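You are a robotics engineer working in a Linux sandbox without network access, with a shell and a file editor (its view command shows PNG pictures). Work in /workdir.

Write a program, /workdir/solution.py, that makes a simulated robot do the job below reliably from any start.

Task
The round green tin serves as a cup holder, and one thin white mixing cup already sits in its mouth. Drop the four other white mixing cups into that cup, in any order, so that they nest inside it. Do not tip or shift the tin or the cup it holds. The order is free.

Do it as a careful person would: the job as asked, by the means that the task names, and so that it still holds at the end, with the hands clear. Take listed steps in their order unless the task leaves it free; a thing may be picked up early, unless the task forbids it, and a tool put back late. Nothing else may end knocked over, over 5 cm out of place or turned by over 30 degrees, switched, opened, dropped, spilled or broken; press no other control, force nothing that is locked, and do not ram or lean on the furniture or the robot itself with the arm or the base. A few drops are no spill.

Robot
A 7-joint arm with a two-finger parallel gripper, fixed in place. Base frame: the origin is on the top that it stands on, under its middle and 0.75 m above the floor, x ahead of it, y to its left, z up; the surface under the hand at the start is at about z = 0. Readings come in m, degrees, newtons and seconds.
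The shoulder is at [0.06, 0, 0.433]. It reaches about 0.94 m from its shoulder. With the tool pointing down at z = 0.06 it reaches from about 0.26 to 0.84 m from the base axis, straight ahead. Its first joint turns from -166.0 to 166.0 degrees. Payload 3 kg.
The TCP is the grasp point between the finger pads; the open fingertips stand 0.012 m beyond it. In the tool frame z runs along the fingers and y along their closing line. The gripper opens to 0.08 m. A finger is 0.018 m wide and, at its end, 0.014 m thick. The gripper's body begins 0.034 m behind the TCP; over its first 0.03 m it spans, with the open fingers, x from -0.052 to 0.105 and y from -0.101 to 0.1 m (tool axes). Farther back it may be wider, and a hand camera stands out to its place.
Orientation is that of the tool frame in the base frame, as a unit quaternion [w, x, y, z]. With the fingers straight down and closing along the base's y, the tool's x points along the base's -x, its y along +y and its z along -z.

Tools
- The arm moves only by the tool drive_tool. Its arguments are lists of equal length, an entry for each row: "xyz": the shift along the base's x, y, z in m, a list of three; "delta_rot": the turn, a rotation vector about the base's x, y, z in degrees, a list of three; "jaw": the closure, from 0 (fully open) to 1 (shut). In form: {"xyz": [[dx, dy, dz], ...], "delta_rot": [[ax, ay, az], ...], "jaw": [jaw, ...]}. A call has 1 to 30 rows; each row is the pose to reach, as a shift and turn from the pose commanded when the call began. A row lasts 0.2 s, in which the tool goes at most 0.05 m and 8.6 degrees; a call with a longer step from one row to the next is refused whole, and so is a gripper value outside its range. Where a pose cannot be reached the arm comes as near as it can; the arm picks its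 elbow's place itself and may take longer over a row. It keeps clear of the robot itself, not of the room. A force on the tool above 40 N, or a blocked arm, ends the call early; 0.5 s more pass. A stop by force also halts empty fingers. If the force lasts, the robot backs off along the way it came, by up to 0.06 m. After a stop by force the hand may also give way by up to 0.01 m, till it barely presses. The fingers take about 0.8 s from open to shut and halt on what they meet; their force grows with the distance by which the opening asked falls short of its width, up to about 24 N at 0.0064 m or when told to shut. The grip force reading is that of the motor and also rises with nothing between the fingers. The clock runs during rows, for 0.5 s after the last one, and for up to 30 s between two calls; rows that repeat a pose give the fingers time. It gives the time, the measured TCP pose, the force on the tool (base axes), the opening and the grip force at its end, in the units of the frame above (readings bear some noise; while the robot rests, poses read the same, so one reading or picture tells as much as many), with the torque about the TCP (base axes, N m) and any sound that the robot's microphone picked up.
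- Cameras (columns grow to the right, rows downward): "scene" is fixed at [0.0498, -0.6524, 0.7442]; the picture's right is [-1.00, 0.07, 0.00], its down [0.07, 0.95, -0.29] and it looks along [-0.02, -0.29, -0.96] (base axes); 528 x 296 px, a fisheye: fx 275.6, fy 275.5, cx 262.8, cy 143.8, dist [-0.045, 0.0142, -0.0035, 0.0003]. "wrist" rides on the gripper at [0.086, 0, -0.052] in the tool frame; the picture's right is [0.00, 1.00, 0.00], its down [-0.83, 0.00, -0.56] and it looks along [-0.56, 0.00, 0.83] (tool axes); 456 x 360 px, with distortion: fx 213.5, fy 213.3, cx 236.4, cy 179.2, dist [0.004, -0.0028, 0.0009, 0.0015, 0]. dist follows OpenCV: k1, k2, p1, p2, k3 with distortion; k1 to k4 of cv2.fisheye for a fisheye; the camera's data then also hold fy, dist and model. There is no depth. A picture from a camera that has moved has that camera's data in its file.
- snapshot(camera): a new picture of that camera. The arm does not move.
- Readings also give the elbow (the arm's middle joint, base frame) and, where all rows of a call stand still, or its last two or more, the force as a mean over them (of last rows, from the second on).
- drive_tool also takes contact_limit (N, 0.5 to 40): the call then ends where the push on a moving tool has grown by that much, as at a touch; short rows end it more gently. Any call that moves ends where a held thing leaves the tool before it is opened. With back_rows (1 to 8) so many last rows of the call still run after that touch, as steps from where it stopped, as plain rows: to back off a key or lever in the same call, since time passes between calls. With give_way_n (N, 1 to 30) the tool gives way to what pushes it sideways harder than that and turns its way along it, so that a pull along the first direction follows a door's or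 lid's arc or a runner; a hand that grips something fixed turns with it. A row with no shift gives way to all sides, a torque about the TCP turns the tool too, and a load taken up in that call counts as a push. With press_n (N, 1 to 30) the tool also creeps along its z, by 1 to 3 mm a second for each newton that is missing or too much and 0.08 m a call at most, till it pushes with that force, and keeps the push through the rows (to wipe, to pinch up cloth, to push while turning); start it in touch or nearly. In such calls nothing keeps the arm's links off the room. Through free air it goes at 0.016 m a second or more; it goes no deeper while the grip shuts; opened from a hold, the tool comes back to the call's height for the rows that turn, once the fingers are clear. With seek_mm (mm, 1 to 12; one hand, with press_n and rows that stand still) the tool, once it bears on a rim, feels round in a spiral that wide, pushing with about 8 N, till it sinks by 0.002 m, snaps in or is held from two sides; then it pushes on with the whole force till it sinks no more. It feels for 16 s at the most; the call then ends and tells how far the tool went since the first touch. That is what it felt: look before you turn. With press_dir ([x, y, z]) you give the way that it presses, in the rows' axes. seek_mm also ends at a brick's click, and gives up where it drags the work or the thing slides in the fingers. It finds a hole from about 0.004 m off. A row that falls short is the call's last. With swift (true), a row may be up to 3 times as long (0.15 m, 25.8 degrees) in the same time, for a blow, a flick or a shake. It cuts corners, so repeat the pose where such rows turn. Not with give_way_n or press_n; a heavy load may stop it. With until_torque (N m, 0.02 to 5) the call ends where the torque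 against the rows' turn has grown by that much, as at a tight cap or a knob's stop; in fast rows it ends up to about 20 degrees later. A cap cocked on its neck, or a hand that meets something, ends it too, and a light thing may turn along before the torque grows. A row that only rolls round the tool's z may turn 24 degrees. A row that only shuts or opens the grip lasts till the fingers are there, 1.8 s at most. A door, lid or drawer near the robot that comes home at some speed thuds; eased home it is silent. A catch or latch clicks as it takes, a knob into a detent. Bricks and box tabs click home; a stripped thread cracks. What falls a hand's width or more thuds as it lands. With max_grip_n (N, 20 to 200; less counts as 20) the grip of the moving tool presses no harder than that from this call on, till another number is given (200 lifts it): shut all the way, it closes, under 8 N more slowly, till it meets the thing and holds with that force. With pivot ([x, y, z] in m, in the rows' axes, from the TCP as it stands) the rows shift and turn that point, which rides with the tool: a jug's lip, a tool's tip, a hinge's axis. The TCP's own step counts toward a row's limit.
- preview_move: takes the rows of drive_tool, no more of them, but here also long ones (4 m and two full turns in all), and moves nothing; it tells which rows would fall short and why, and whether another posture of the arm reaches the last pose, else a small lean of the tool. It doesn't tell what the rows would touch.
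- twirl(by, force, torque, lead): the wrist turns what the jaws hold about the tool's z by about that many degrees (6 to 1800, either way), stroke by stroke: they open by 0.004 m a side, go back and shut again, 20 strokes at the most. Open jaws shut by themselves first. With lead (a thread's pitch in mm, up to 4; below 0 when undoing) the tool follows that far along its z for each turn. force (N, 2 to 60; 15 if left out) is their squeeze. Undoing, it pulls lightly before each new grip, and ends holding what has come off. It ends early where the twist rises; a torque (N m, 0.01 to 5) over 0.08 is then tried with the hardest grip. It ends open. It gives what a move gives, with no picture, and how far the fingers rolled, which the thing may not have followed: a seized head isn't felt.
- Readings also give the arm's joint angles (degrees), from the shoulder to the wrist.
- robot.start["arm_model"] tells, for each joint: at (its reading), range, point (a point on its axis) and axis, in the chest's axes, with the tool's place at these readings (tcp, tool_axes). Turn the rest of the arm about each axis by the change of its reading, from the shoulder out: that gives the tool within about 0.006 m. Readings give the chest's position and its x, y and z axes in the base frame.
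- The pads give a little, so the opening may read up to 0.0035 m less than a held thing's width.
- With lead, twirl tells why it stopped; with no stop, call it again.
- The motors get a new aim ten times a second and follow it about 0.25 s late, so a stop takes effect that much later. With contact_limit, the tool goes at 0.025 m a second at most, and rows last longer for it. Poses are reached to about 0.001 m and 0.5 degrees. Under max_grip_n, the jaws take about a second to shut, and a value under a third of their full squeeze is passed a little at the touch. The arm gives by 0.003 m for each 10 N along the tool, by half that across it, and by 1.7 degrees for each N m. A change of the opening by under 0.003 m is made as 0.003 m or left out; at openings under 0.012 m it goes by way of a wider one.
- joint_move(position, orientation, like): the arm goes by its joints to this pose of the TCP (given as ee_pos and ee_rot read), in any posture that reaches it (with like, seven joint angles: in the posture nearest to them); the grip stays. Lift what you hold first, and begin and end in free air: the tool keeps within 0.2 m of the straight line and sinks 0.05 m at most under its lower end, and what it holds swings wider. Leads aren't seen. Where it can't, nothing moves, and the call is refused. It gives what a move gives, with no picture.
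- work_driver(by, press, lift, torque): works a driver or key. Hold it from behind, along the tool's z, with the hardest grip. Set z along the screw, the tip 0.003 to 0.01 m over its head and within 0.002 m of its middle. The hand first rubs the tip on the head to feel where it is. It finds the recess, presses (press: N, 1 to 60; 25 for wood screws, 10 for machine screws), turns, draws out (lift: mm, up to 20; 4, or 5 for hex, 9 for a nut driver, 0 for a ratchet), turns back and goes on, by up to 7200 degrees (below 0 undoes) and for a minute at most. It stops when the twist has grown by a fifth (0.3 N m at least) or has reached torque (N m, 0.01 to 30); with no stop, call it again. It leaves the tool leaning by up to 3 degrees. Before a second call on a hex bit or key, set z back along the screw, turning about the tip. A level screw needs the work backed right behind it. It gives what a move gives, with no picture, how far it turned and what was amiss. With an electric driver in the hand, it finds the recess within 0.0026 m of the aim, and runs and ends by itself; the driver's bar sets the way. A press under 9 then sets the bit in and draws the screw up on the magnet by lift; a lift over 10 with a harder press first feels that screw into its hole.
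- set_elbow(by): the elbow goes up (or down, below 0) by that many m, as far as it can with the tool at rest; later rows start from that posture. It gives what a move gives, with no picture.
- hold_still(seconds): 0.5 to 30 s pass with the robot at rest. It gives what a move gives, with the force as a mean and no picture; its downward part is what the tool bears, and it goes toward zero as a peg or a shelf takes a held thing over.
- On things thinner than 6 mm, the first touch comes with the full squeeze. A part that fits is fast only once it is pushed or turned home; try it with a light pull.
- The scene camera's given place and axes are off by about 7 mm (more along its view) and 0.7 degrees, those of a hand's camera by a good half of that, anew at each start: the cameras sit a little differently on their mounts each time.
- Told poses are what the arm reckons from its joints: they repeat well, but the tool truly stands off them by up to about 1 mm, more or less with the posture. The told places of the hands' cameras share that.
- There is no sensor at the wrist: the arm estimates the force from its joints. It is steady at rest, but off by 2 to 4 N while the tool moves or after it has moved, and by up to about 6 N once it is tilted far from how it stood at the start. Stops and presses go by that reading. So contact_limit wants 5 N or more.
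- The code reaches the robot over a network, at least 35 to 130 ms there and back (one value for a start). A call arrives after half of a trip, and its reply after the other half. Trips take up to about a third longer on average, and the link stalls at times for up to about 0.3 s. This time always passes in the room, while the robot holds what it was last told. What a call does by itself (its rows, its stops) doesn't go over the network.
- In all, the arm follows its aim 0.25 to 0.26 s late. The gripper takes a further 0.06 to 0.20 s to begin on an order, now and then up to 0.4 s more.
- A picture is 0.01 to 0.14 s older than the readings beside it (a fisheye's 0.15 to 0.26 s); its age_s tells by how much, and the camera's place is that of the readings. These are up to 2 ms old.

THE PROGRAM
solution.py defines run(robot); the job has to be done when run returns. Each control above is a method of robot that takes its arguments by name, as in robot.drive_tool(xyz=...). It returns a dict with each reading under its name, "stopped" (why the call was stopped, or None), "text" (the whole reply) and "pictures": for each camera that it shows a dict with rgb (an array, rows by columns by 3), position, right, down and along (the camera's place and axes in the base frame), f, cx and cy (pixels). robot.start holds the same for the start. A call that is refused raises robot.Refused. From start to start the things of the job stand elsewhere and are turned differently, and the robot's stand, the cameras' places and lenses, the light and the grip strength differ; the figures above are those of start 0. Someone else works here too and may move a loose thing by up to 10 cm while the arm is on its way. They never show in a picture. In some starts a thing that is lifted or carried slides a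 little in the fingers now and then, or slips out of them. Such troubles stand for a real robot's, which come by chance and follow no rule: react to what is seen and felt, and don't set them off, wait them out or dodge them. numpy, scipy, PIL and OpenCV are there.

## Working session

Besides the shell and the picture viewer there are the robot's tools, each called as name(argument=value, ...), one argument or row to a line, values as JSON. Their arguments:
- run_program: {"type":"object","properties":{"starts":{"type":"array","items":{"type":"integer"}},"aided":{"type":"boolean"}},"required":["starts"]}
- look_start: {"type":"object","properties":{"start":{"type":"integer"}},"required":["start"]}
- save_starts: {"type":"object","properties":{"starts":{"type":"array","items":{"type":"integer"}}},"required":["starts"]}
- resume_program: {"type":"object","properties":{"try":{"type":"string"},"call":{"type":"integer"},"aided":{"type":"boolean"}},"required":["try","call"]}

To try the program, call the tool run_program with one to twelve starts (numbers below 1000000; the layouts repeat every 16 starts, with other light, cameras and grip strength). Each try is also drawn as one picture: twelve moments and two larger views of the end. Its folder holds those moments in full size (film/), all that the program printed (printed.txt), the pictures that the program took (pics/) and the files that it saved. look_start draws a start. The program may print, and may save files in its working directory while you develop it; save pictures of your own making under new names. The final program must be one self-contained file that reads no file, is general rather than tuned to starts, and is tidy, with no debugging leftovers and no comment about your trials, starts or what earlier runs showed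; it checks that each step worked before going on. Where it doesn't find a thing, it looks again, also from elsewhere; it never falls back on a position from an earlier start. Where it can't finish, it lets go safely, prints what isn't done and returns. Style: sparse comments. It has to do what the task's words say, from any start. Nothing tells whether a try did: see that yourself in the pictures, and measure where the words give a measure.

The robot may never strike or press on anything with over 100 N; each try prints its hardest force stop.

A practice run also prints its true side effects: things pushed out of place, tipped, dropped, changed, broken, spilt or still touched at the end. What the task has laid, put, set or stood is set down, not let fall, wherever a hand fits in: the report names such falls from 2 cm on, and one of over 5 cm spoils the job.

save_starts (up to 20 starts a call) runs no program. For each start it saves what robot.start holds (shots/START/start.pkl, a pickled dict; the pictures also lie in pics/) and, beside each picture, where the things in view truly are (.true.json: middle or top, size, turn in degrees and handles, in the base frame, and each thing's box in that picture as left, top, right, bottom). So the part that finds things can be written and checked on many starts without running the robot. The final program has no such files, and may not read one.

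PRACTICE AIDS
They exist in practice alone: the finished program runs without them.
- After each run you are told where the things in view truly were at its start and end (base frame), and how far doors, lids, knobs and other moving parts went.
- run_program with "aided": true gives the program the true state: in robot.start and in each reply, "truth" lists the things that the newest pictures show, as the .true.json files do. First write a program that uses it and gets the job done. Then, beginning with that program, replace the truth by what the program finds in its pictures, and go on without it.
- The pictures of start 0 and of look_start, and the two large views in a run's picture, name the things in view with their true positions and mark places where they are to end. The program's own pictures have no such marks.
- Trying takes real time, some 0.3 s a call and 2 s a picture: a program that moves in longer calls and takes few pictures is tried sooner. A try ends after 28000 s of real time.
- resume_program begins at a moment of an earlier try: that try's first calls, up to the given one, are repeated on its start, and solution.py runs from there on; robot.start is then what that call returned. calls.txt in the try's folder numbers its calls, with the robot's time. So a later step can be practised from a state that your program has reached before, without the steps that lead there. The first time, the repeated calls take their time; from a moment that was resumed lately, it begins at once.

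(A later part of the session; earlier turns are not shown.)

View /workdir/v/w.png

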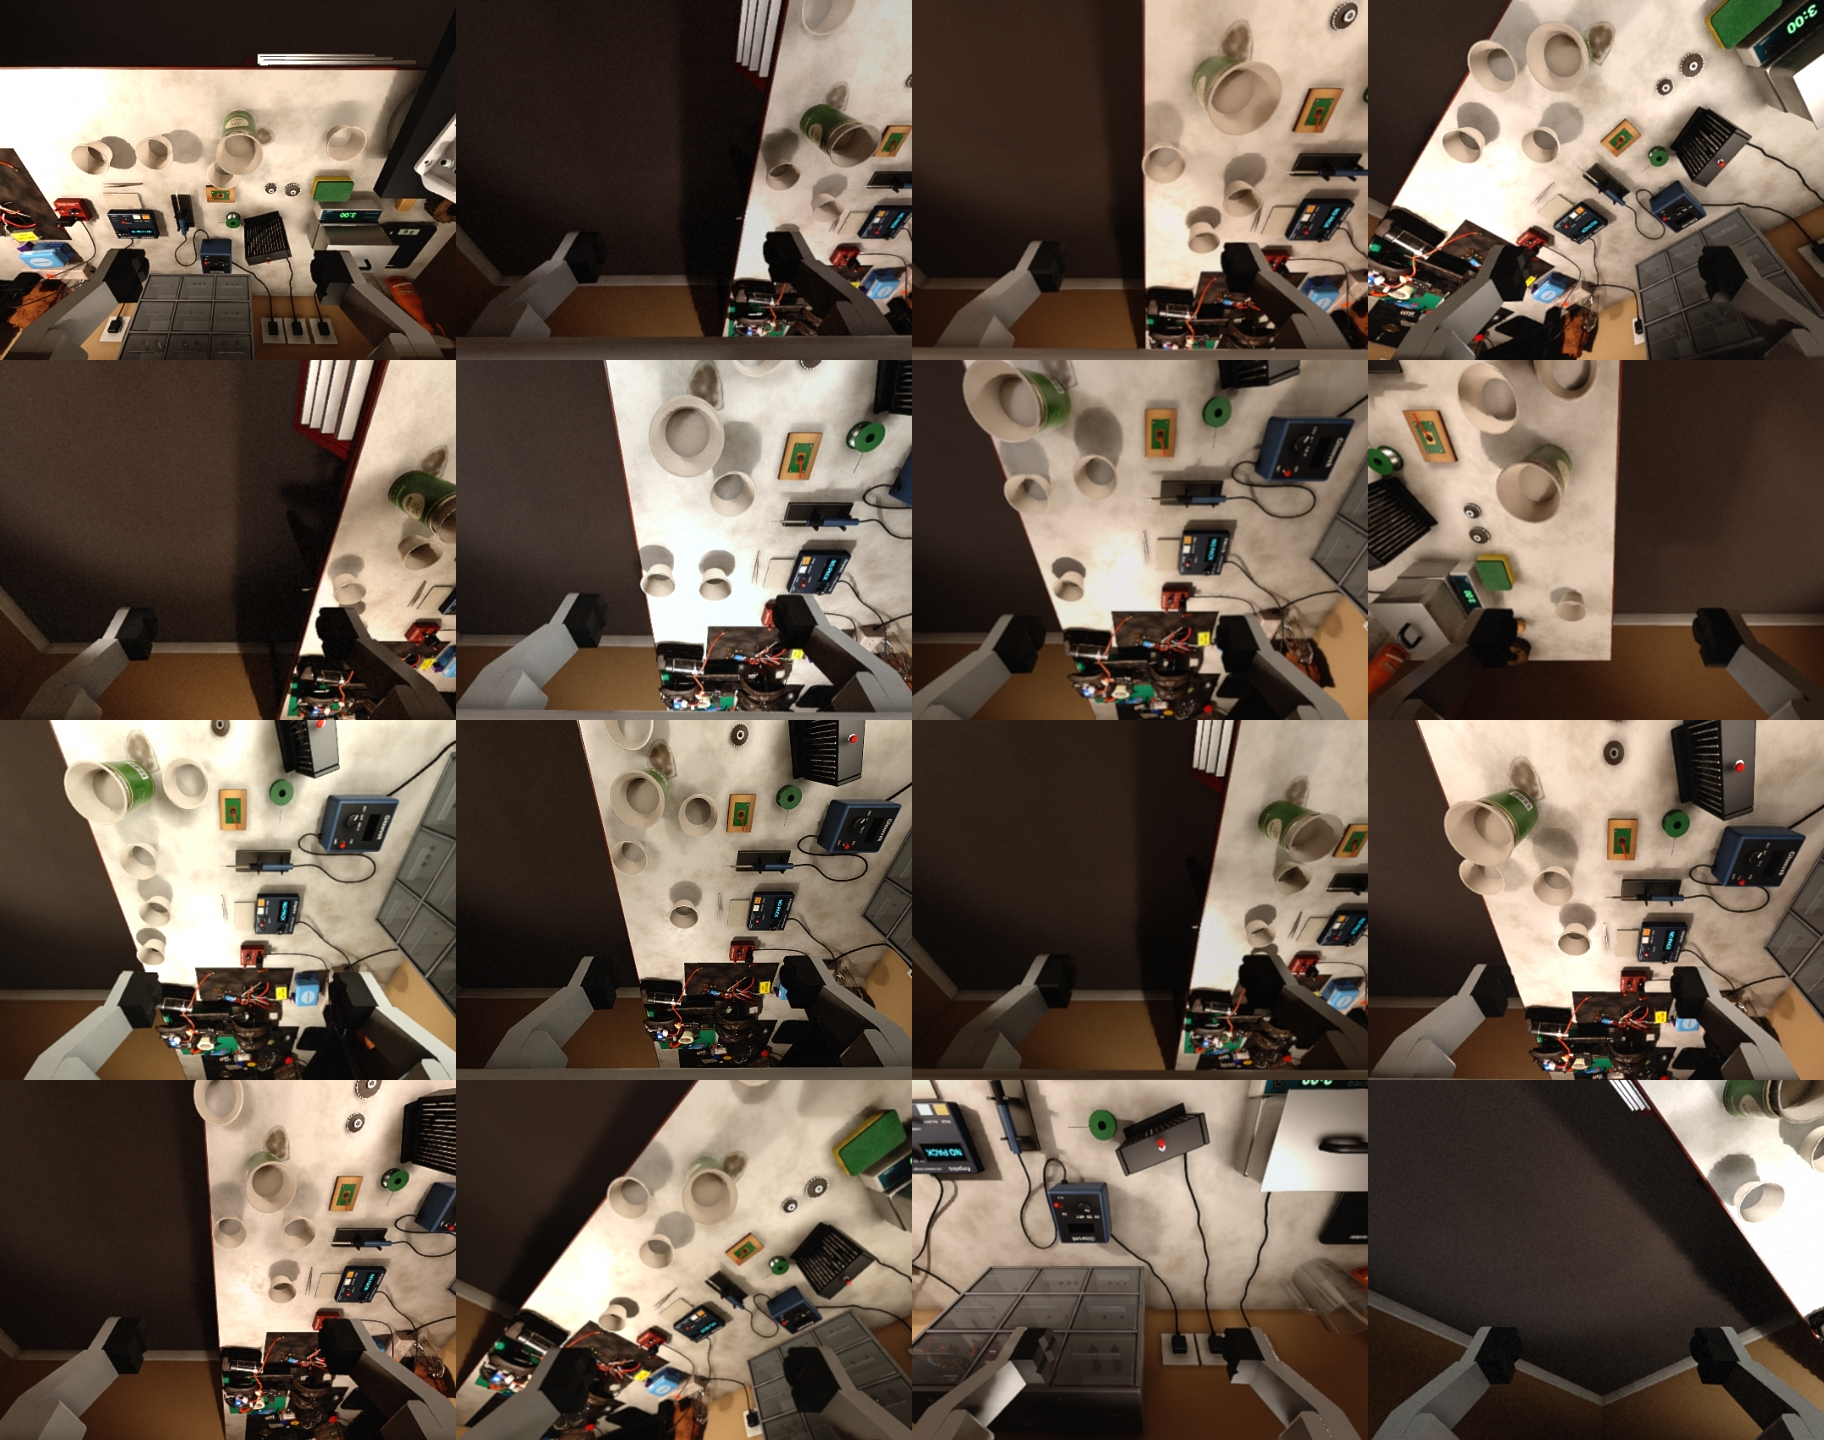

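View /workdir/v/s.png

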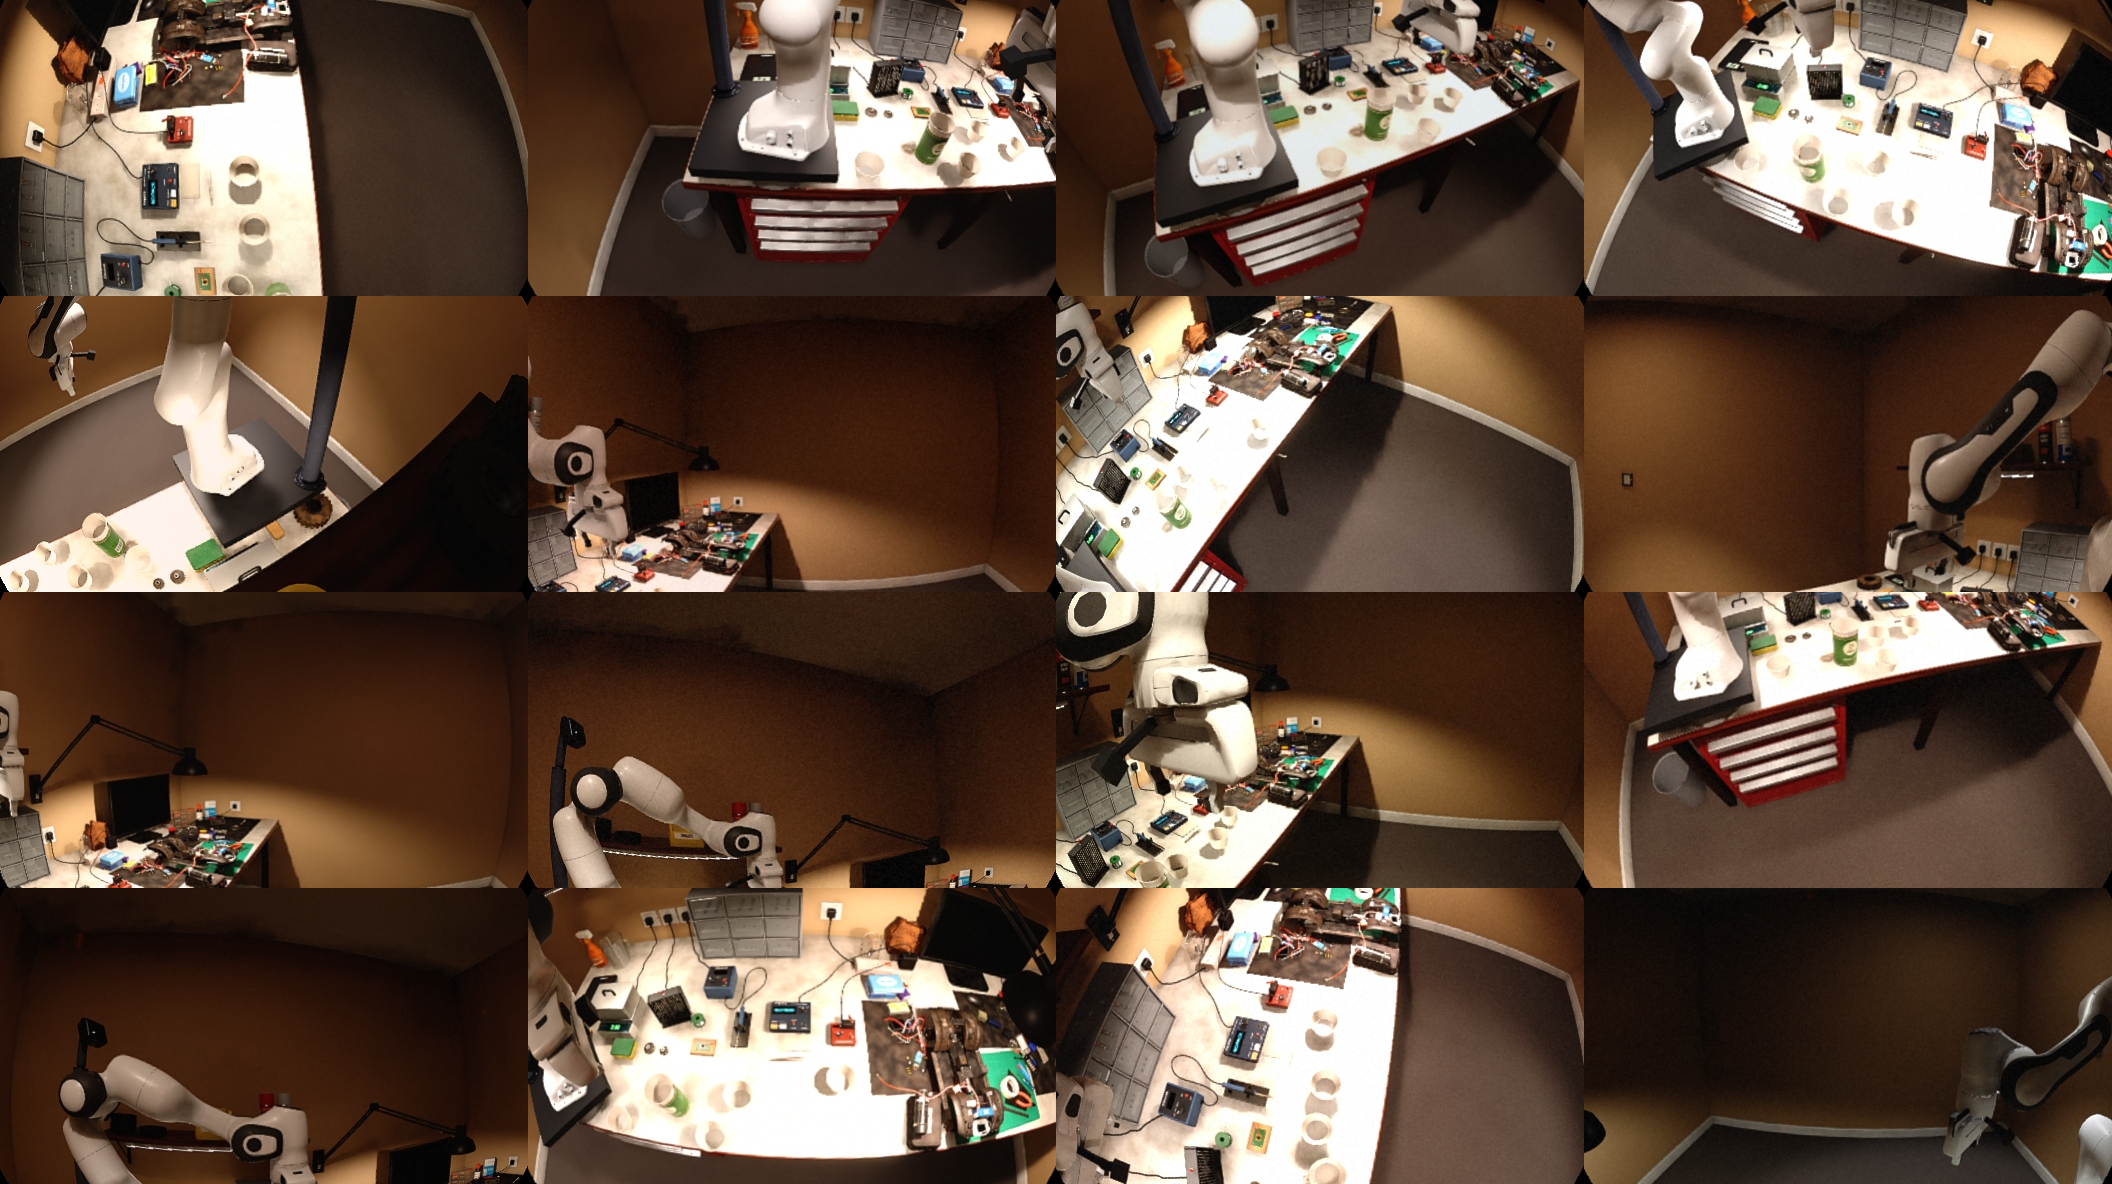

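```bash
cd /workdir; cat > z.py <<'E'
import pickle,cv2,numpy as np
def g(s,c): return pickle.load(open(f'shots/{s}/start.pkl','rb'))['pictures'][c]['rgb'][...,::-1]
a=cv2.resize(g(2,'wrist')[20:270,220:420],None,fx=3,fy=3,interpolation=cv2.INTER_CUBIC)
b=cv2.resize(g(11,'wrist')[20:270,60:260],None,fx=3,fy=3,interpolation=cv2.INTER_CUBIC)
c=cv2.resize(g(1,'scene')[50:200,270:490],None,fx=5,fy=5,interpolation=cv2.INTER_CUBIC)[:,:800]
cv2.imwrite('v/z.png',np.hstack([a,b,c]))
E
python3 z.py
```

```text
(no output)
```

View /workdir/v/z.png

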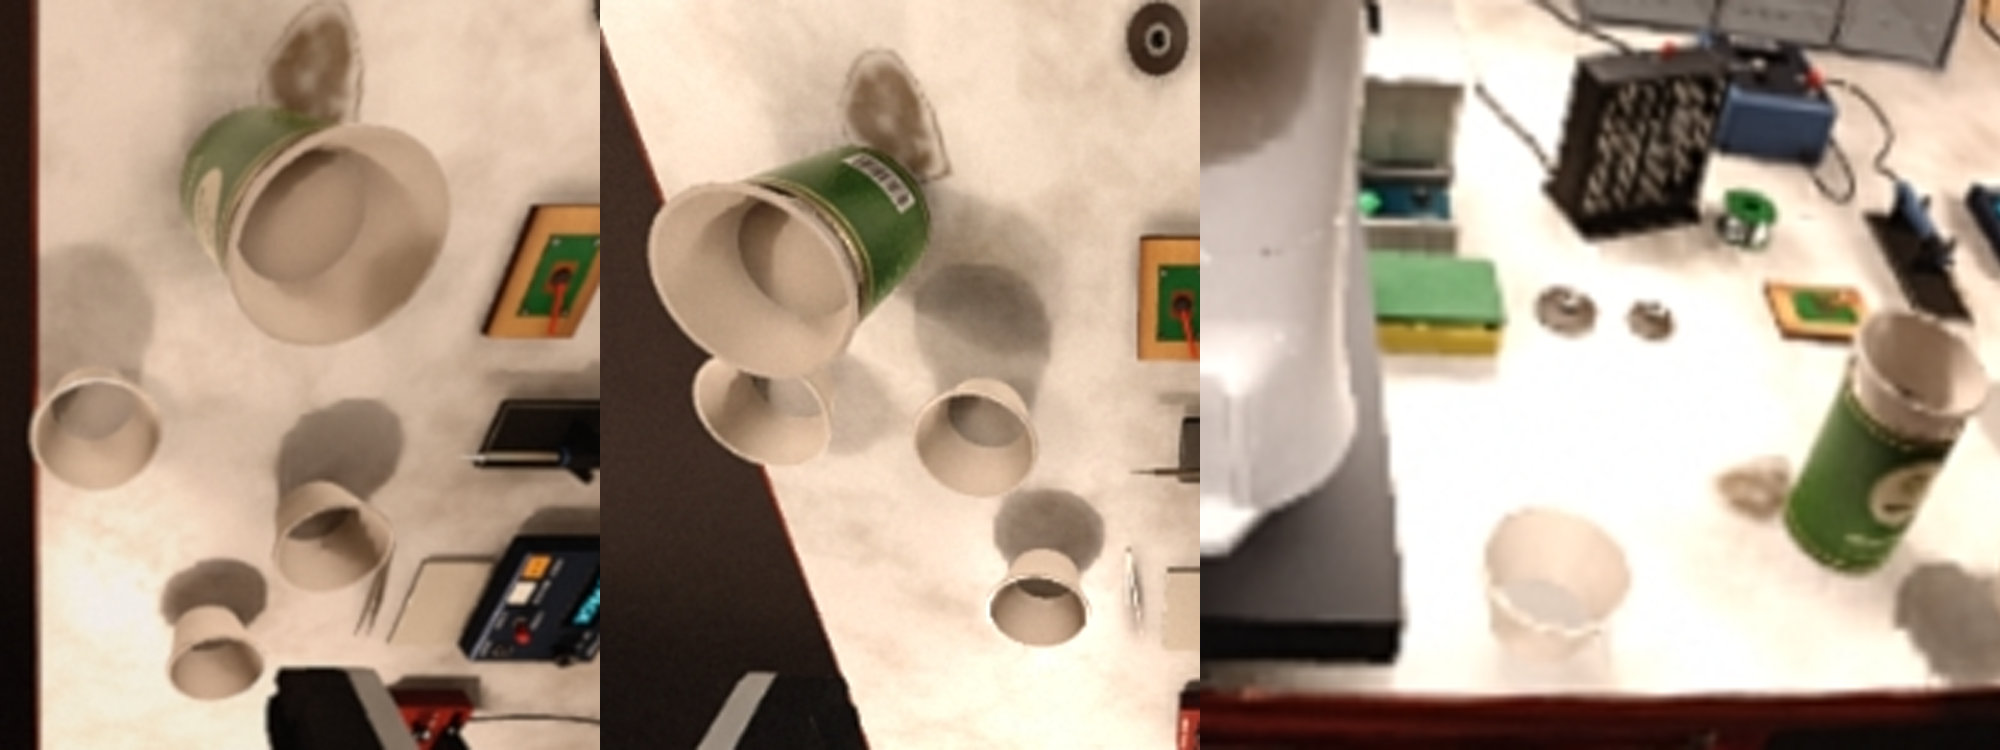

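```bash
cd /workdir; cat > base.py <<'E'
import numpy as np, cv2, pickle
from scipy.spatial.transform import Rotation as Rot
def quatR(q): return Rot.from_quat([q[1],q[2],q[3],q[0]]).as_matrix()
def Rz(d): return Rot.from_euler('z',d,degrees=True).as_matrix()
def Rx(d): return Rot.from_euler('x',d,degrees=True).as_matrix()
def Ry(d): return Rot.from_euler('y',d,degrees=True).as_matrix()
DOWN=np.diag([-1.,1,-1])
class Arm:
    def __init__(s,robot):
        s.r=robot; s.last=robot.start; s.p=np.array(s.last['ee_pos']); s.R=quatR(s.last['ee_rot']); s.jaw=0.; s.log=[]
    def go(s,p=None,R=None,jaw=None,step=0.04,ang=7,hold=0,**kw):
        p=s.p if p is None else np.array(p,float); R=s.R if R is None else R
        if jaw is not None: s.jaw=jaw
        rv=Rot.from_matrix(R@s.R.T).as_rotvec(degrees=True); d=p-s.p
        n=int(max(1,np.ceil(np.linalg.norm(d)/step),np.ceil(np.linalg.norm(rv)/ang)))
        k=int(np.ceil(n/25)); m=int(np.ceil(n/k))
        for j in range(k):
            f=[(i+1)/m/k for i in range(m)]+([1/k]*hold if j==k-1 else [])
            s.last=s.r.drive_tool(xyz=[(d*a).tolist() for a in f],delta_rot=[(rv*a).tolist() for a in f],jaw=[s.jaw]*len(f),**kw)
        s.p=p; s.R=R
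        L=s.last
        print('go',np.round(p,4),'err',np.round(np.array(L['ee_pos'])-p,4),round(np.degrees(Rot.from_matrix(quatR(L['ee_rot'])@R.T).magnitude()),2),'F',L['contact_force'],'w',L['width'],L['grasp_force'],L['stopped'],L['joint angles'],list(L.get('pictures',{})),'t',L['time_s'])
        return L
    def snap(s,cam='wrist'):
        L=s.r.snapshot(camera=cam); s.log.append(L); return L
    def save(s): pickle.dump(s.log,open('log.pkl','wb'))
def cups(L): return [(t['centre'],t['tilt']) for t in L.get('truth',[]) if t['name']=='mixing cup']
E
cat > e1.py <<'E'
def run(robot):
    a=Arm(robot)
    print(robot.start['truth'])
    c=np.array([0.688,0.113,0])
    print(robot.preview_move(xyz=[[0.1,0,0],[0.6,0,-0.2]],delta_rot=[[0,0,0],[0,0,0]],jaw=[0,0]))
    a.go(c+[0,0,0.25]); print(a.last['text']); print(a.last.keys())
    L=a.snap(); print(L['text'], L.keys())
    a.go(c+[0,0,0.10]); a.snap()
    a.go(c+[0.0,0,0.20],DOWN@Ry(34)); a.snap()
    a.go(c+[0.0,0,0.20],DOWN@Ry(0)); a.snap()
    t=19
    R=Rz(90)@DOWN@Rx(t); print(R)
    if R[0,2]<0: R=Rz(90)@DOWN@Rx(-t)
    print(R)
    g=c+[-0.041,0,0.046]+R[:,2]*0.004
    a.go(g-R[:,2]*0.10,R,jaw=0.5); a.snap()
    a.go(g-R[:,2]*0.03,R); a.snap()
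    a.go(g,R,step=0.01); L=a.snap(); print(cups(L))
    a.go(jaw=1,hold=4); L=a.snap(); print(cups(L))
    a.go(g+[0,0,0.05],step=0.02); L=a.snap(); print(cups(L))
    a.go(g+[0,0,0.15],step=0.02); L=a.snap(); print(cups(L))
    g2=np.array([0.45,0.02,0.14+0.02])+[-0.041,0,0]+R[:,2]*0.004
    a.go(g2+[0,0,0.06]); L=a.snap(); print(cups(L)); a.snap('scene')
    a.go(g2,step=0.01); L=a.snap(); print(cups(L)); a.snap('scene')
    a.go(jaw=0.75,hold=3); L=a.snap(); print(cups(L)); print(a.last['text'])
    a.go(g2-R[:,2]*0.08); L=a.snap(); print(cups(L))
    a.save()
E
cat base.py e1.py > solution.py
```

```text
(no output)
```

run_program(
  starts=[2],
  aided=true,
)

```text
start 2: the program ran to its end; ended at 27 s after 31 calls; force stops 0; side effects: none; picture: runs/002_start2/film.png
truly, at the start (base frame, m): mixing cup middle [0.594, -0.063, 0.023], turned -114.0 degrees; cup top [0.45, 0.02, 0.1], turned 0.0 degrees; mixing cup middle [0.261, -0.06, 0.023], turned 94.0 degrees; mixing cup middle [0.688, 0.113, 0.023], turned -26.0 degrees; mixing cup middle [0.821, 0.049, 0.023], turned -34.0 degrees; mixing cup middle [0.45, 0.02, 0.117], turned 0.0 degrees; tea tin middle [0.45, 0.02, 0.06], turned 0.0 degrees
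truly, at the end (base frame, m): mixing cup middle [0.594, -0.063, 0.023], turned -114.0 degrees; cup top [0.45, 0.02, 0.1], turned 0.0 degrees; mixing cup middle [0.261, -0.06, 0.023], turned 94.0 degrees; mixing cup middle [0.45, 0.02, 0.123], turned -31.0 degrees; mixing cup middle [0.821, 0.049, 0.023], turned -34.0 degrees; mixing cup middle [0.45, 0.02, 0.118], turned 0.0 degrees; tea tin middle [0.45, 0.02, 0.06], turned 0.0 degrees; small gear middle [0.36, 0.195, 0.008], turned 0.0 degrees; large gear middle [0.3, 0.2, 0.008], turned 0.0 degrees; fume fan switch middle [0.372, 0.325, 0.143], turned to -22.0 degrees (shut -22.0, open 22.0); circuit board jig middle [0.5, 0.215, 0.007], turned 0.0 degrees; sponge middle [0.2, 0.185, 0.016]; fume fan rotor middle [0.37, 0.329, 0.07], turned to -0.0 degrees (shut 0.0, open 360.0); ultrasonic bath start button middle [0.202, 0.257, 0.047], slid to -0.0 (shut 0.0, open 0.002); fume fan middle [0.37, 0.33, 0.065], turned 20.0 degrees; solder reel middle [0.483, 0.31, 0.013], turned 0.0 degrees
truly, parts that move: tweezers leg turns from 0 (shut) to 6 (open) degrees: -0 at the start, -0 to -0 on the way, -0 at the end; charger mode switch turns from -22 (shut) to 22 (open) degrees: -22 at the start, -22 to -22 on the way, -22 at the end; charger start button slides from 0 (shut) to 2 (open) mm: -0 at the start, -0 to -0 on the way, -0 at the end; charger current dial turns from 0 (shut) to 100 (open) degrees: 0 at the start, 0 to 0 on the way, 0 at the end; servo tester dial turns from 0 (shut) to 140 (open) degrees: 0 at the start, 0 to 0 on the way, 0 at the end; soldering station switch turns from -22 (shut) to 22 (open) degrees: -22 at the start, -22 to -22 on the way, -22 at the end; fume fan rotor turns from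 0 (shut) to 360 (open) degrees: -0 at the start, -0 to -0 on the way, -0 at the end; ultrasonic bath start button slides from 0 (shut) to 2 (open) mm: -0 at the start, -0 to -0 on the way, -0 at the end
 [0.6483 0.113  0.0422] err [-0.0003  0.0002  0.0005] 0.14 F [-0.5, 0.5, 0.0] w 0.002 40.0 None [15.2, 50.6, -9.1, 116.3, -34.8, -6.4, -44.2] [] t 15.7
[([0.594, -0.063, 0.023], 0), ([0.261, -0.06, 0.023], 0), ([0.687, 0.114, 0.026], 4), ([0.821, 0.049, 0.023], 0), ([0.45, 0.02, 0.117], 0)]
go [0.6483 0.113  0.0922] err [ 0.0001 -0.0001  0.0003] 0.14 F [0.4, -0.4, -0.8] w 0.002 40.3 None [12.0, 42.5, -5.8, 120.7, -35.9, -2.1, -45.7] [] t 17.0
[([0.594, -0.063, 0.023], 0), ([0.261, -0.06, 0.023], 0), ([0.688, 0.114, 0.075], 4), ([0.821, 0.049, 0.023], 0), ([0.45, 0.02, 0.117], 0)]
go [0.6483 0.113  0.1922] err [-0.0003  0.0002 -0.0001] 0.23 F [0.2, -0.5, -0.5] w 0.002 40.9 None [2.5, 27.4, 5.1, 126.9, -32.8, 8.3, -51.7] [] t 18.8
[([0.594, -0.063, 0.023], 0), ([0.261, -0.06, 0.023], 0), ([0.688, 0.114, 0.175], 4), ([0.821, 0.049, 0.023], 0), ([0.45, 0.02, 0.117], 0)]
go [0.4103 0.02   0.2162] err [0.0001 0.     0.0004] 0.33 F [-0.3, 0.8, 0.2] w 0.002 40.5 None [40.3, 2.1, -53.4, 158.7, -106.3, -6.1, 4.5] [] t 21.2
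[([0.594, -0.063, 0.023], 0), ([0.261, -0.06, 0.023], 0), ([0.451, 0.02, 0.2], 4), ([0.821, 0.049, 0.023], 0), ([0.45, 0.02, 0.117], 0)]
go [0.4103 0.02   0.1562] err [ 0.0003 -0.0006  0.0002] 0.12 F [-0.2, 0.4, 0.1] w 0.002 39.8 None [-18.6, 15.0, 12.9, 148.4, -149.0, 2.2, 52.0] [] t 23.4
[([0.594, -0.063, 0.023], 0), ([0.261, -0.06, 0.023], 0), ([0.45, 0.02, 0.14], 4), ([0.821, 0.049, 0.023], 0), ([0.45, 0.02, 0.117], 0)]
go [0.4103 0.02   0.1562] err [ 0.0003 -0.0005  0.0003] 0.12 F [-0.3, 0.4, 0.1] w 0.0201 0.0 None [-18.6, 15.0, 12.8, 148.4, -149.0, 2.2, 52.0] [] t 25.2
[([0.594, -0.063, 0.023], 0), ([0.261, -0.06, 0.023], 0), ([0.45, 0.02, 0.123], 0), ([0.821, 0.049, 0.023], 0), ([0.45, 0.02, 0.118], 0)]
time_s: 25.2
ee_pos: [0.4106, 0.0195, 0.1565]
ee_rot: [-0.116, 0.698, -0.697, 0.117]
contact_force: [-0.3, 0.4, 0.1]
mean force: [-0.27, 0.41, 0.12]
moment: [-0.09, -0.16, 0.05]
width: 0.0201
grasp_force: 0.0
joint angles: [-18.6, 15.0, 12.8, 148.4, -149.0, 2.2, 52.0]
elbow: [0.217, -0.033, 0.718]
joints allow a turn about the tool's z of: [150.0, -280.0]
chest position: [0.0, 0.0, 0.433]
chest axes: [[1.0, 0.0, 0.0], [0.0, 1.0, 0.0], [0.0, 0.0, 1.0]]
go [0.3843 0.02   0.2319] err [ 0.0001 -0.0004 -0.0008] 0.14 F [-0.6, -0.5, -1.2] w 0.0201 0.1 None [-3.6, -7.8, -12.0, 169.8, -84.2, -3.4, -21.0] [] t 27.0
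[([0.594, -0.063, 0.023], 0), ([0.261, -0.06, 0.023], 0), ([0.45, 0.02, 0.123], 0), ([0.821, 0.049, 0.023], 0), ([0.45, 0.02, 0.118], 0)]
```

```bash
cd /workdir; ls runs/002_start2 runs/002_start2/pics; head -c 5000 runs/002_start2/printed.txt | cut -c1-900; cat runs/002_start2/calls.txt | head -5 | cut -c1-300
cat > mont.py <<'E'
import sys,glob,cv2,numpy as np
def mont(files,out,cols=4,scale=1.0):
    im=[]
    for f in files:
        a=cv2.imread(f) if isinstance(f,str) else f
        a=cv2.resize(a,(int(456*scale),int(360*scale)),interpolation=cv2.INTER_AREA if scale<1 else cv2.INTER_CUBIC)
        if isinstance(f,str): cv2.putText(a,f.split('/')[-1][:3],(3,14),0,0.5,(0,255,255),1)
        im.append(a)
    while len(im)%cols: im.append(im[0]*0)
    cv2.imwrite(out,np.vstack([np.hstack(im[i:i+cols]) for i in range(0,len(im),cols)]))
if __name__=='__main__':
    fs=sorted(glob.glob(sys.argv[1]+'/pics/*wrist.png'))
    a,b=(int(sys.argv[2]),int(sys.argv[3])) if len(sys.argv)>3 else (0,99)
    mont(fs[a:b],'v/m.png',4,float(sys.argv[4]) if len(sys.argv)>4 else 1)
E
python3 mont.py runs/002_start2
```

```text
runs/002_start2:
calls.txt
film
film.png
log.pkl
pics
printed.txt
solution.py

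runs/002_start2/pics:
000_scene.json
000_scene.png
000_wrist.json
000_wrist.png
003_wrist.json
003_wrist.png
005_wrist.json
005_wrist.png
008_wrist.json
008_wrist.png
010_wrist.json
010_wrist.png
013_wrist.json
013_wrist.png
015_wrist.json
015_wrist.png
017_wrist.json
017_wrist.png
019_wrist.json
019_wrist.png
022_wrist.json
022_wrist.png
024_wrist.json
024_wrist.png
026_wrist.json
026_wrist.png
027_scene.json
027_scene.png
029_wrist.json
029_wrist.png
030_scene.json
030_scene.png
032_wrist.json
032_wrist.png
034_wrist.json
034_wrist.png
[{'name': 'mixing cup', 'centre': [0.594, -0.063, 0.023], 'size': [0.082, 0.082, 0.046], 'yaw': -114.0, 'tilt': 0, 'foot_top_z': [0.0, 0.046]}, {'name': 'cup', 'top': [0.45, 0.02, 0.1], 'size': [0.042, 0.042], 'yaw': 0.0}, {'name': 'mixing cup', 'centre': [0.261, -0.06, 0.023], 'size': [0.082, 0.082, 0.046], 'yaw': 94.0, 'tilt': 0, 'foot_top_z': [0.0, 0.046]}, {'name': 'mixing cup', 'centre': [0.688, 0.113, 0.023], 'size': [0.082, 0.082, 0.046], 'yaw': -26.0, 'tilt': 0, 'foot_top_z': [0.0, 0.046]}, {'name': 'mixing cup', 'centre': [0.821, 0.049, 0.023], 'size': [0.082, 0.082, 0.046], 'yaw': -34.0, 'tilt': 0, 'foot_top_z': [0.0, 0.046]}, {'name': 'mixing cup', 'centre': [0.45, 0.02, 0.117], 'size': [0.082, 0.082, 0.046], 'yaw': 0.0, 'tilt': 0, 'foot_top_z': [0.094, 0.14]}, {'name': 'tea tin', 'centre': [0.45, 0.02, 0.06], 'size': [0.078, 0.078, 0.119], 'yaw': 0.0, 'tilt': 0, 'foot_top_z':
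{'stopped': None, 'text': 'would fall short: row 2 (row 2: the arm is stretched; short by 0.23 m and 0.0 degrees; no clear posture reaches the last pose from here)', 'would fall short': 'row 2 (row 2: the arm is stretched; short by 0.23 m and 0.0 degrees; no clear posture reaches the last pose from here)', 'truth': [{'name': 'mixing cup', 'centre': [0.594, -0.063, 0.023], 'size': [0.082, 0.082, 0.046], 'yaw': -114.0, 'tilt': 0, 'foot_top_z': [0.0, 0.046]}, {'name': 'cup', 'top': [0.45, 0.02, 0.1], 'size': [0.042, 0.042], 'yaw': 0.0}, {'name': 'mixing cup', 'centre': [0.261, -0.06, 0.023], 'size': [0.082, 0.082, 0.046], 'yaw': 94.0, 'tilt': 0, 'foot_top_z': [0.0, 0.046]}, {'name': 'mixing cup', 'centre': [0.688, 0.113, 0.023], 'size': [0.082, 0.082, 0.046], 'yaw': -26.0, 'tilt': 0, 'foot_top_z': [0.0, 0.046]}, {'name': 'mixing cup', 'centre': [0.821, 0.049, 0.023], 'size': [0.082, 0.082, 
go [0.688 0.113 0.25 ] err [ 0.      0.0003 -0.0002] 0.28 F [-1.0, 0.2, 1.7] w 0.0799 0.0 None [16.2, 28.4, -6.4, 107.1, 4.2, 44.9, 7.6] [] t 2.3
time_s: 2.3
ee_pos: [0.688, 0.1133, 0.2498]
ee_rot: [-0.002, 0.001, 1.0, -0.001]
contact_force: [-1.0, 0.2, 1.7]
moment: [-0.05, -0.28, 0.03]
width: 0.0799
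grasp_force: 0.0
joint angles: [16.2, 28.4, -6.4, 107.1, 4.2, 44.9, 7.6]
elbow: [0.2759, 0.053, 0.672]
joints allow a turn about the tool's z of: [140.0, -250.0]
chest position: [0.0, 0.0, 0.433]
chest axes: [[1.0, 0.0001, 0.0], [-0.0001, 1.0, 0.0], [0.0, 0.0, 1.0]]
dict_keys(['stopped', 'text', 'time_s', 'ee_pos', 'ee_rot', 'contact_force', 'moment', 'width', 'grasp_force', 'joint angles', 'elbow', "joints allow a turn about the tool's z of", 'chest position', 'chest axes', 'truth', 'pictures'])
taken dict_keys(['stopped', 'text', 'taken', 'truth', 'pictures'])
go [0.688 0.113 0.1  ] err [ 0.     -0.0005  0.    ] 0.0 F [-0.1, 0.2, 1.6] w 0.0799 0.0 None [14.5, 45.7, -4.3, 103.8, 5.9, 30.8, 6.4] [] t 4.0
go [0.688 0.113 0.2  ] err [-0.0002 -0.0005 -0.0001] 0.21 F [1.6, -0.7, 1.3] w 0.0799 0.0 None [10.2, 55.0, -2.4, 65.8, 6.4, 92.8, 6.6] [] t 5.8
go [0.688 0.113 0.2  ] err [0.     0.0003 0.0001] 0.16 F [0.3, 0.1, 0.8] w 0.0799 0.0 None [14.6, 33.5, -4.6, 107.2, 3.9, 39.5, 7.8] [] t 7.5
[[-2.22044605e-16 -9.45518576e-01  3.25568154e-01]
 [-1.00000000e+00  2.09947299e-16 -7.22906522e-17]
 [ 0.00000000e+00 -3.25568154e-01 -9.45518576e-01]]
[[-2.22044605e-16 -9.45518576e-01  3.25568154e-01]
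 [-1.00000000e+00  2.09947299e-16 -7.22906522e-17]
 [ 0.00000000e+00 -3.25568154e-01 -9.45518576e-01]]
go [0.6157 0.113  0.1368] err [-0.0002 -0.0001  0.0004] 0.34 F [-0.5, 0.3, -0.1] w 0.0401 0.1 None [13.9, 32.8, -7.2, 130.2, -36.4, -2.0, -45.2] [] t 11.1
go [0.6385 0.113  0.0706] err [ 0.0003 -0.0002 -0.0001] 0.23 F [-0.7, 0.1, 0.7] w 0.0401 0.0 None [15.1, 45.5, -8.9, 120.7, -35.4, -5.5, -44.4] [] t 12.2
go [0.6483 0.113  0.0422] err [-0.0002  0.0002  0.0005] 0.23 F [-0.6, 0.6, -0.3] w 0.0401 0.1 None [15.2, 50.6, -9.1, 116.3, -34.8, -6.3, -44.3] [] t 13.5
[([0.594, -0.063, 0.023], 0), ([0.261, -0.06, 0.023], 0), ([0.688, 0.113, 0.023], 0), ([0.821, 0.049, 0.023], 0), ([0.45, 0.02, 0.117], 0)]
go [0.6483 0.113  0.0422] err [-0.0003  0.0002  0.0005] 0.14 F [-0.5, 0.5, 0.0] w 0.002 40.0 None [15.2, 50.6, -9.1, 116.3, -34.8, -6.4, -44.2] [] t 15.7
[([0.594, -0.063, 0.023], 0), ([0.261, -0.06, 0.023], 0), ([0.687, 0.114, 0.026], 4), ([0.821, 0.049, 0.023], 0), ([0.45, 0.02, 0.117], 0)]
go [0.6483 0.113  0.0922] err [ 0.0001 -0.0001  0.0003] 0.14 F [0.4, -0.4, -0.8] w 0.002 40.3 None [12.0, 42.5, -5.8, 120.7, -35.9, -2.1, -45.7] [] t 17.0
[([0.594, -0.063, 0.023], 0), ([0.261, -0.06, 0.023], 0), ([0.688, 0.114, 0.075], 4), ([0.821, 0.049, 0.023], 0), ([0.45, 0.02, 0.117], 0)]
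go [0.6483 0.113  0.1922] err 
1 0.1 s preview_move
2 2.3 s drive_tool
3 2.5 s snapshot
4 4.0 s drive_tool
5 4.2 s snapshot
```

View /workdir/v/m.png

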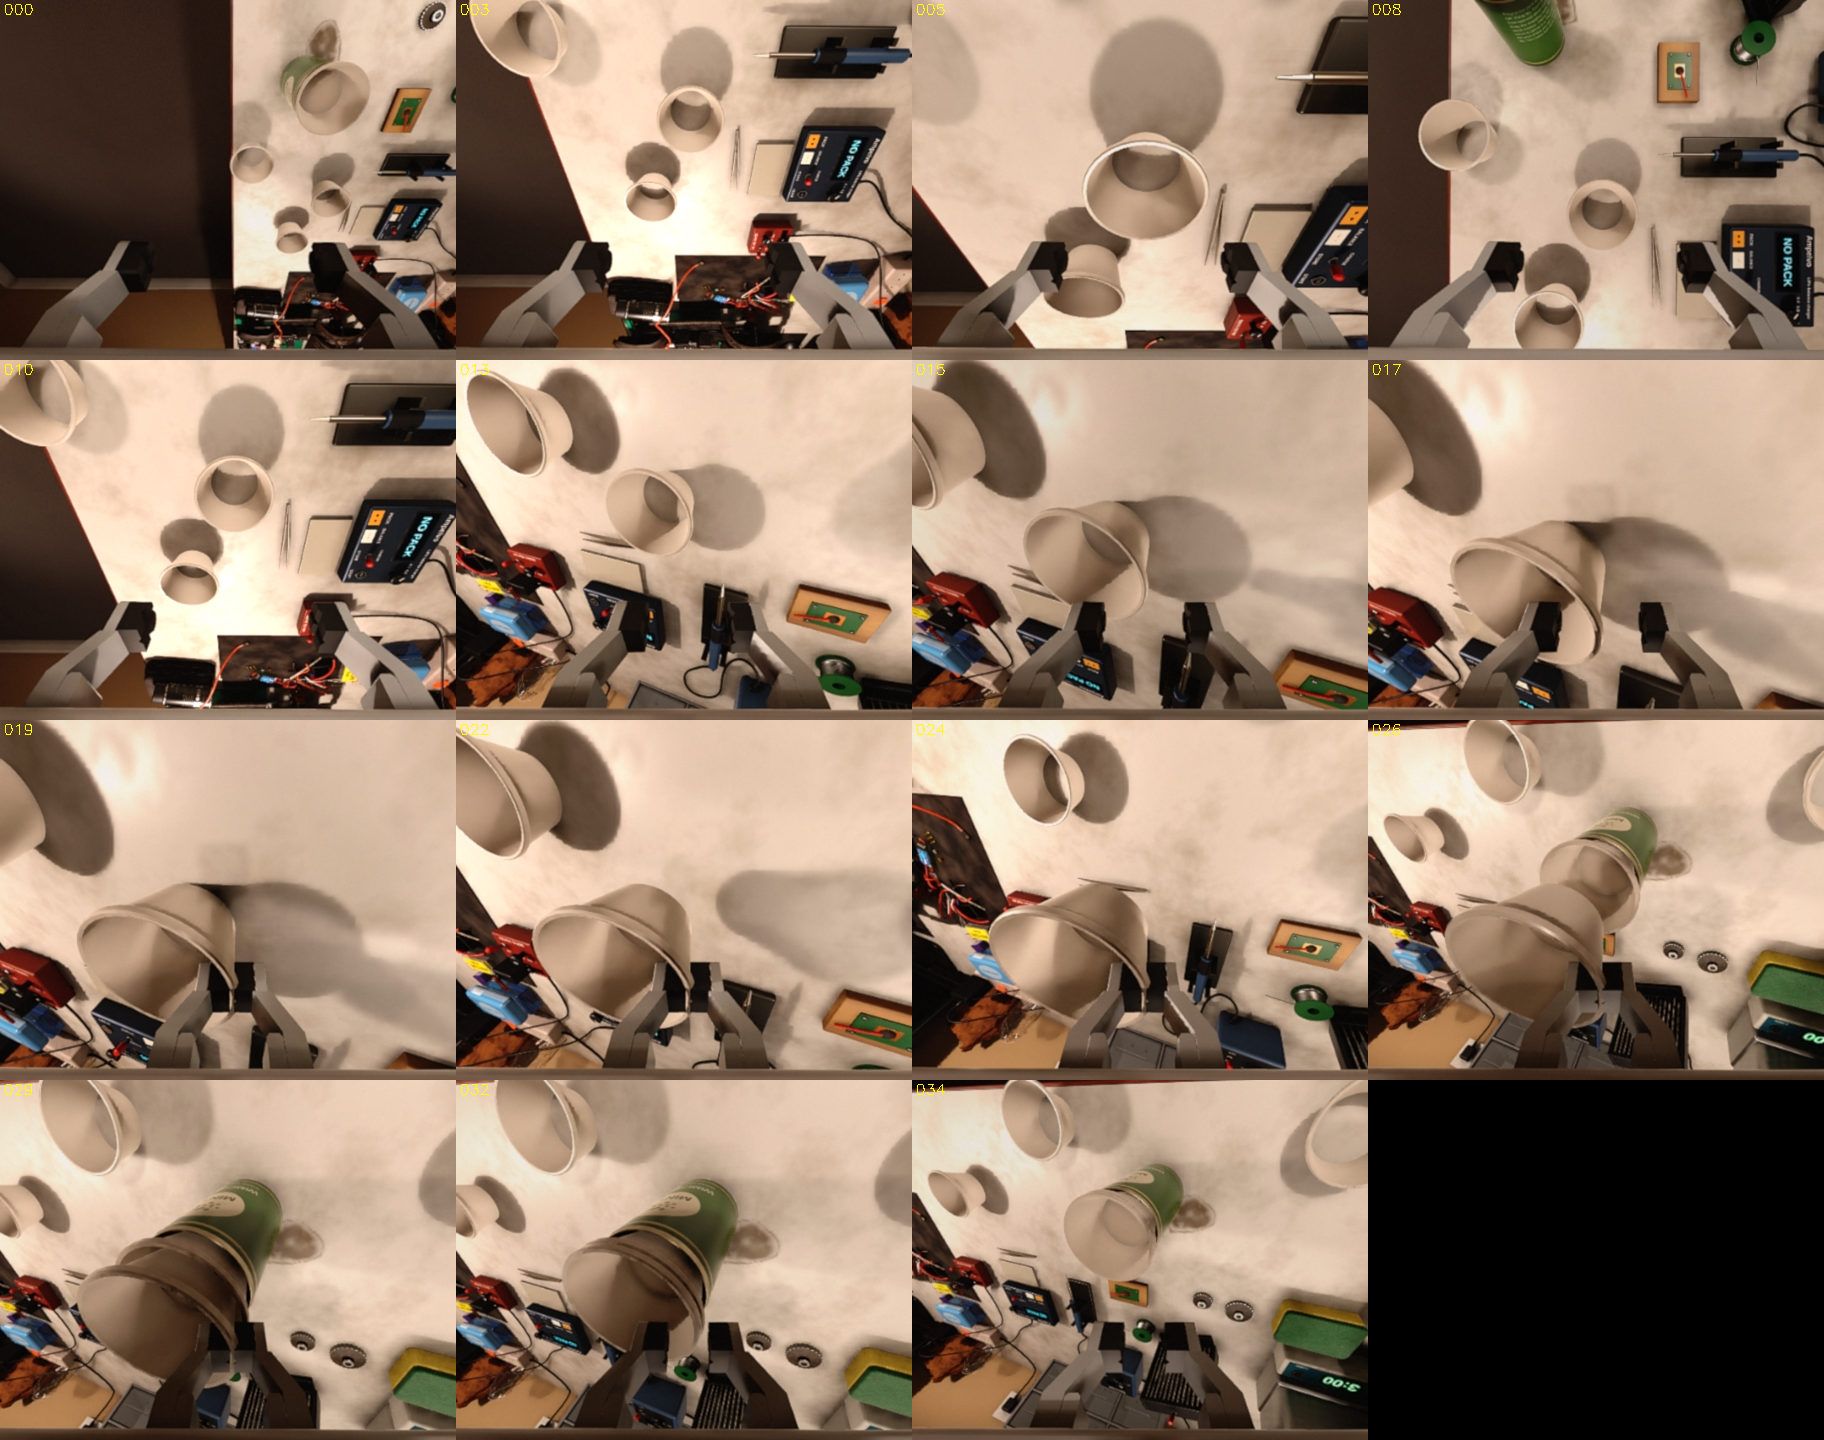

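View /workdir/runs/002_start2/film.png

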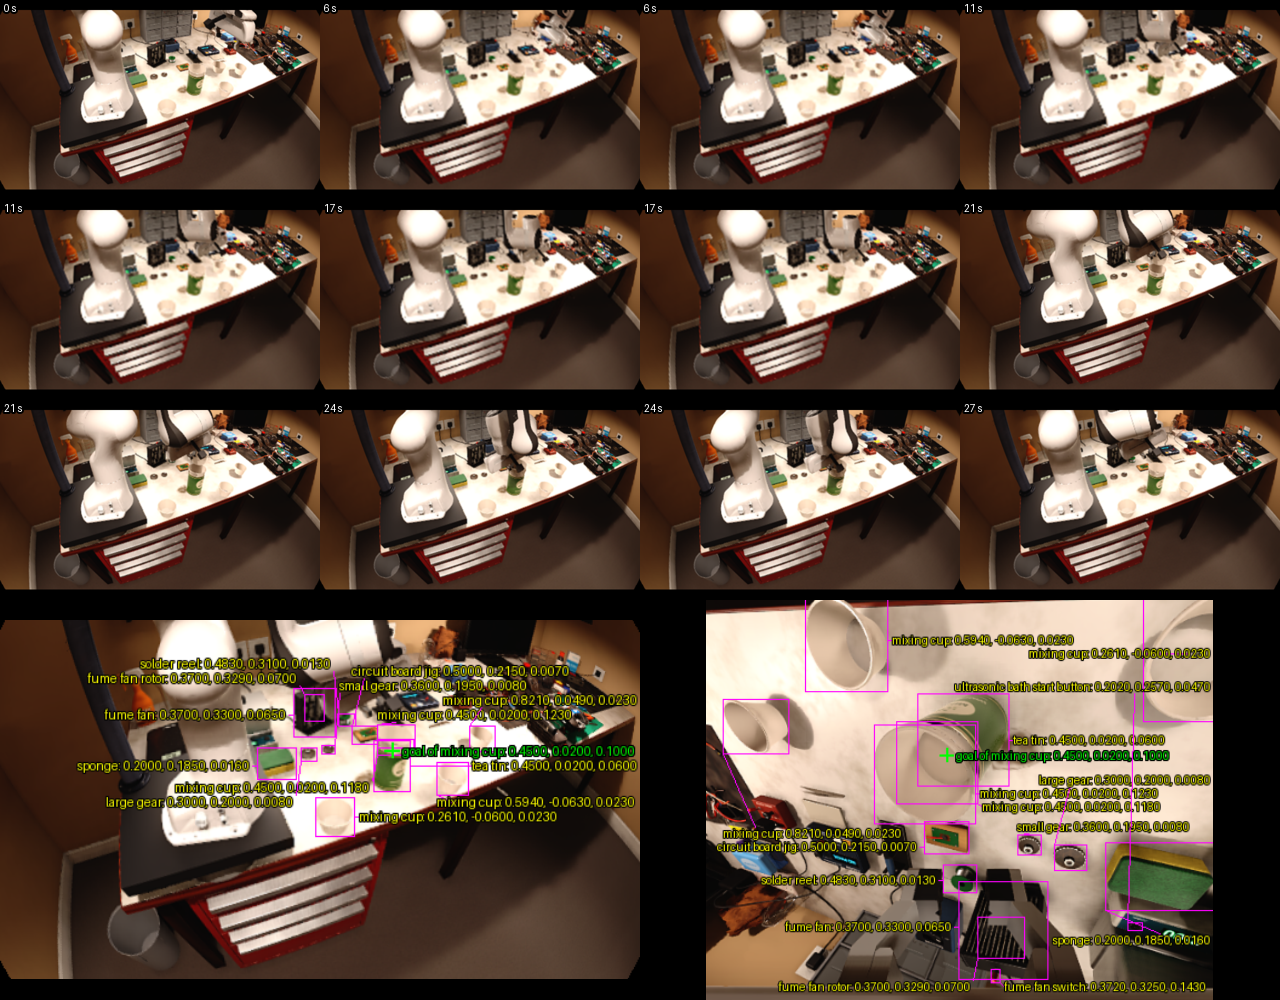

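```bash
cd /workdir; cat > geo.py <<'E'
import pickle,cv2,numpy as np
log=pickle.load(open('runs/002_start2/log.pkl','rb'))
P=[L['pictures']['wrist'] for L in log if 'wrist' in L['pictures']]
print({k:v for k,v in P[0].items() if k!='rgb'})
def proj(p,X):
    d=X-p['position'];z=d@p['along'];x=d@p['right']/z;y=d@p['down']/z
    k1,k2,p1,p2,k3=p['dist'];r=x*x+y*y;s=1+k1*r+k2*r*r
    return np.stack([p['f']*(x*s+2*p1*x*y+p2*(r+2*x*x))+p['cx'],p['fy']*(y*s+p1*(r+2*y*y)+2*p2*x*y)+p['cy']],-1)
out=[]
for i,(x0,y0) in((1,(150,105)),(5,(60,120)),(6,(60,135)),(7,(70,145))):
    p=P[i];im=p['rgb'][y0:y0+170,x0:x0+190,::-1]
    im=cv2.resize(im,None,fx=4,fy=4,interpolation=cv2.INTER_CUBIC)
    im=np.clip((im.astype(float)-60)*1.4,0,255).astype(np.uint8)
    a=np.linspace(0,2*np.pi,30)
    if i<7:
      for r,z,col in((0.041,0.046,(0,0,255)),(0.027,0.0,(255,0,0))):
        X=np.stack([0.688+r*np.cos(a),0.113+r*np.sin(a),z+0*a],-1)
        for u in proj(p,X): cv2.circle(im,(int((u[0]-x0+.5)*4),int((u[1]-y0+.5)*4)),2,col,-1)
    out.append(im)
cv2.imwrite('v/z.png',np.vstack([np.hstack(out[:2]),np.hstack(out[2:])]))
E
python3 geo.py
```

```text
{'position': array([0.6009, 0.1128, 0.3022]), 'right': array([ 0.001 ,  1.    , -0.0013]), 'down': array([ 0.8276, -0.    ,  0.5614]), 'along': array([ 0.5614, -0.0017, -0.8275]), 'f': 213.5, 'cx': 236.4, 'cy': 179.2, 'fy': 213.3, 'dist': array([ 0.004 , -0.0028,  0.0009,  0.0015,  0.    ]), 'model': 'radial', 'age_s': 0.042}
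```

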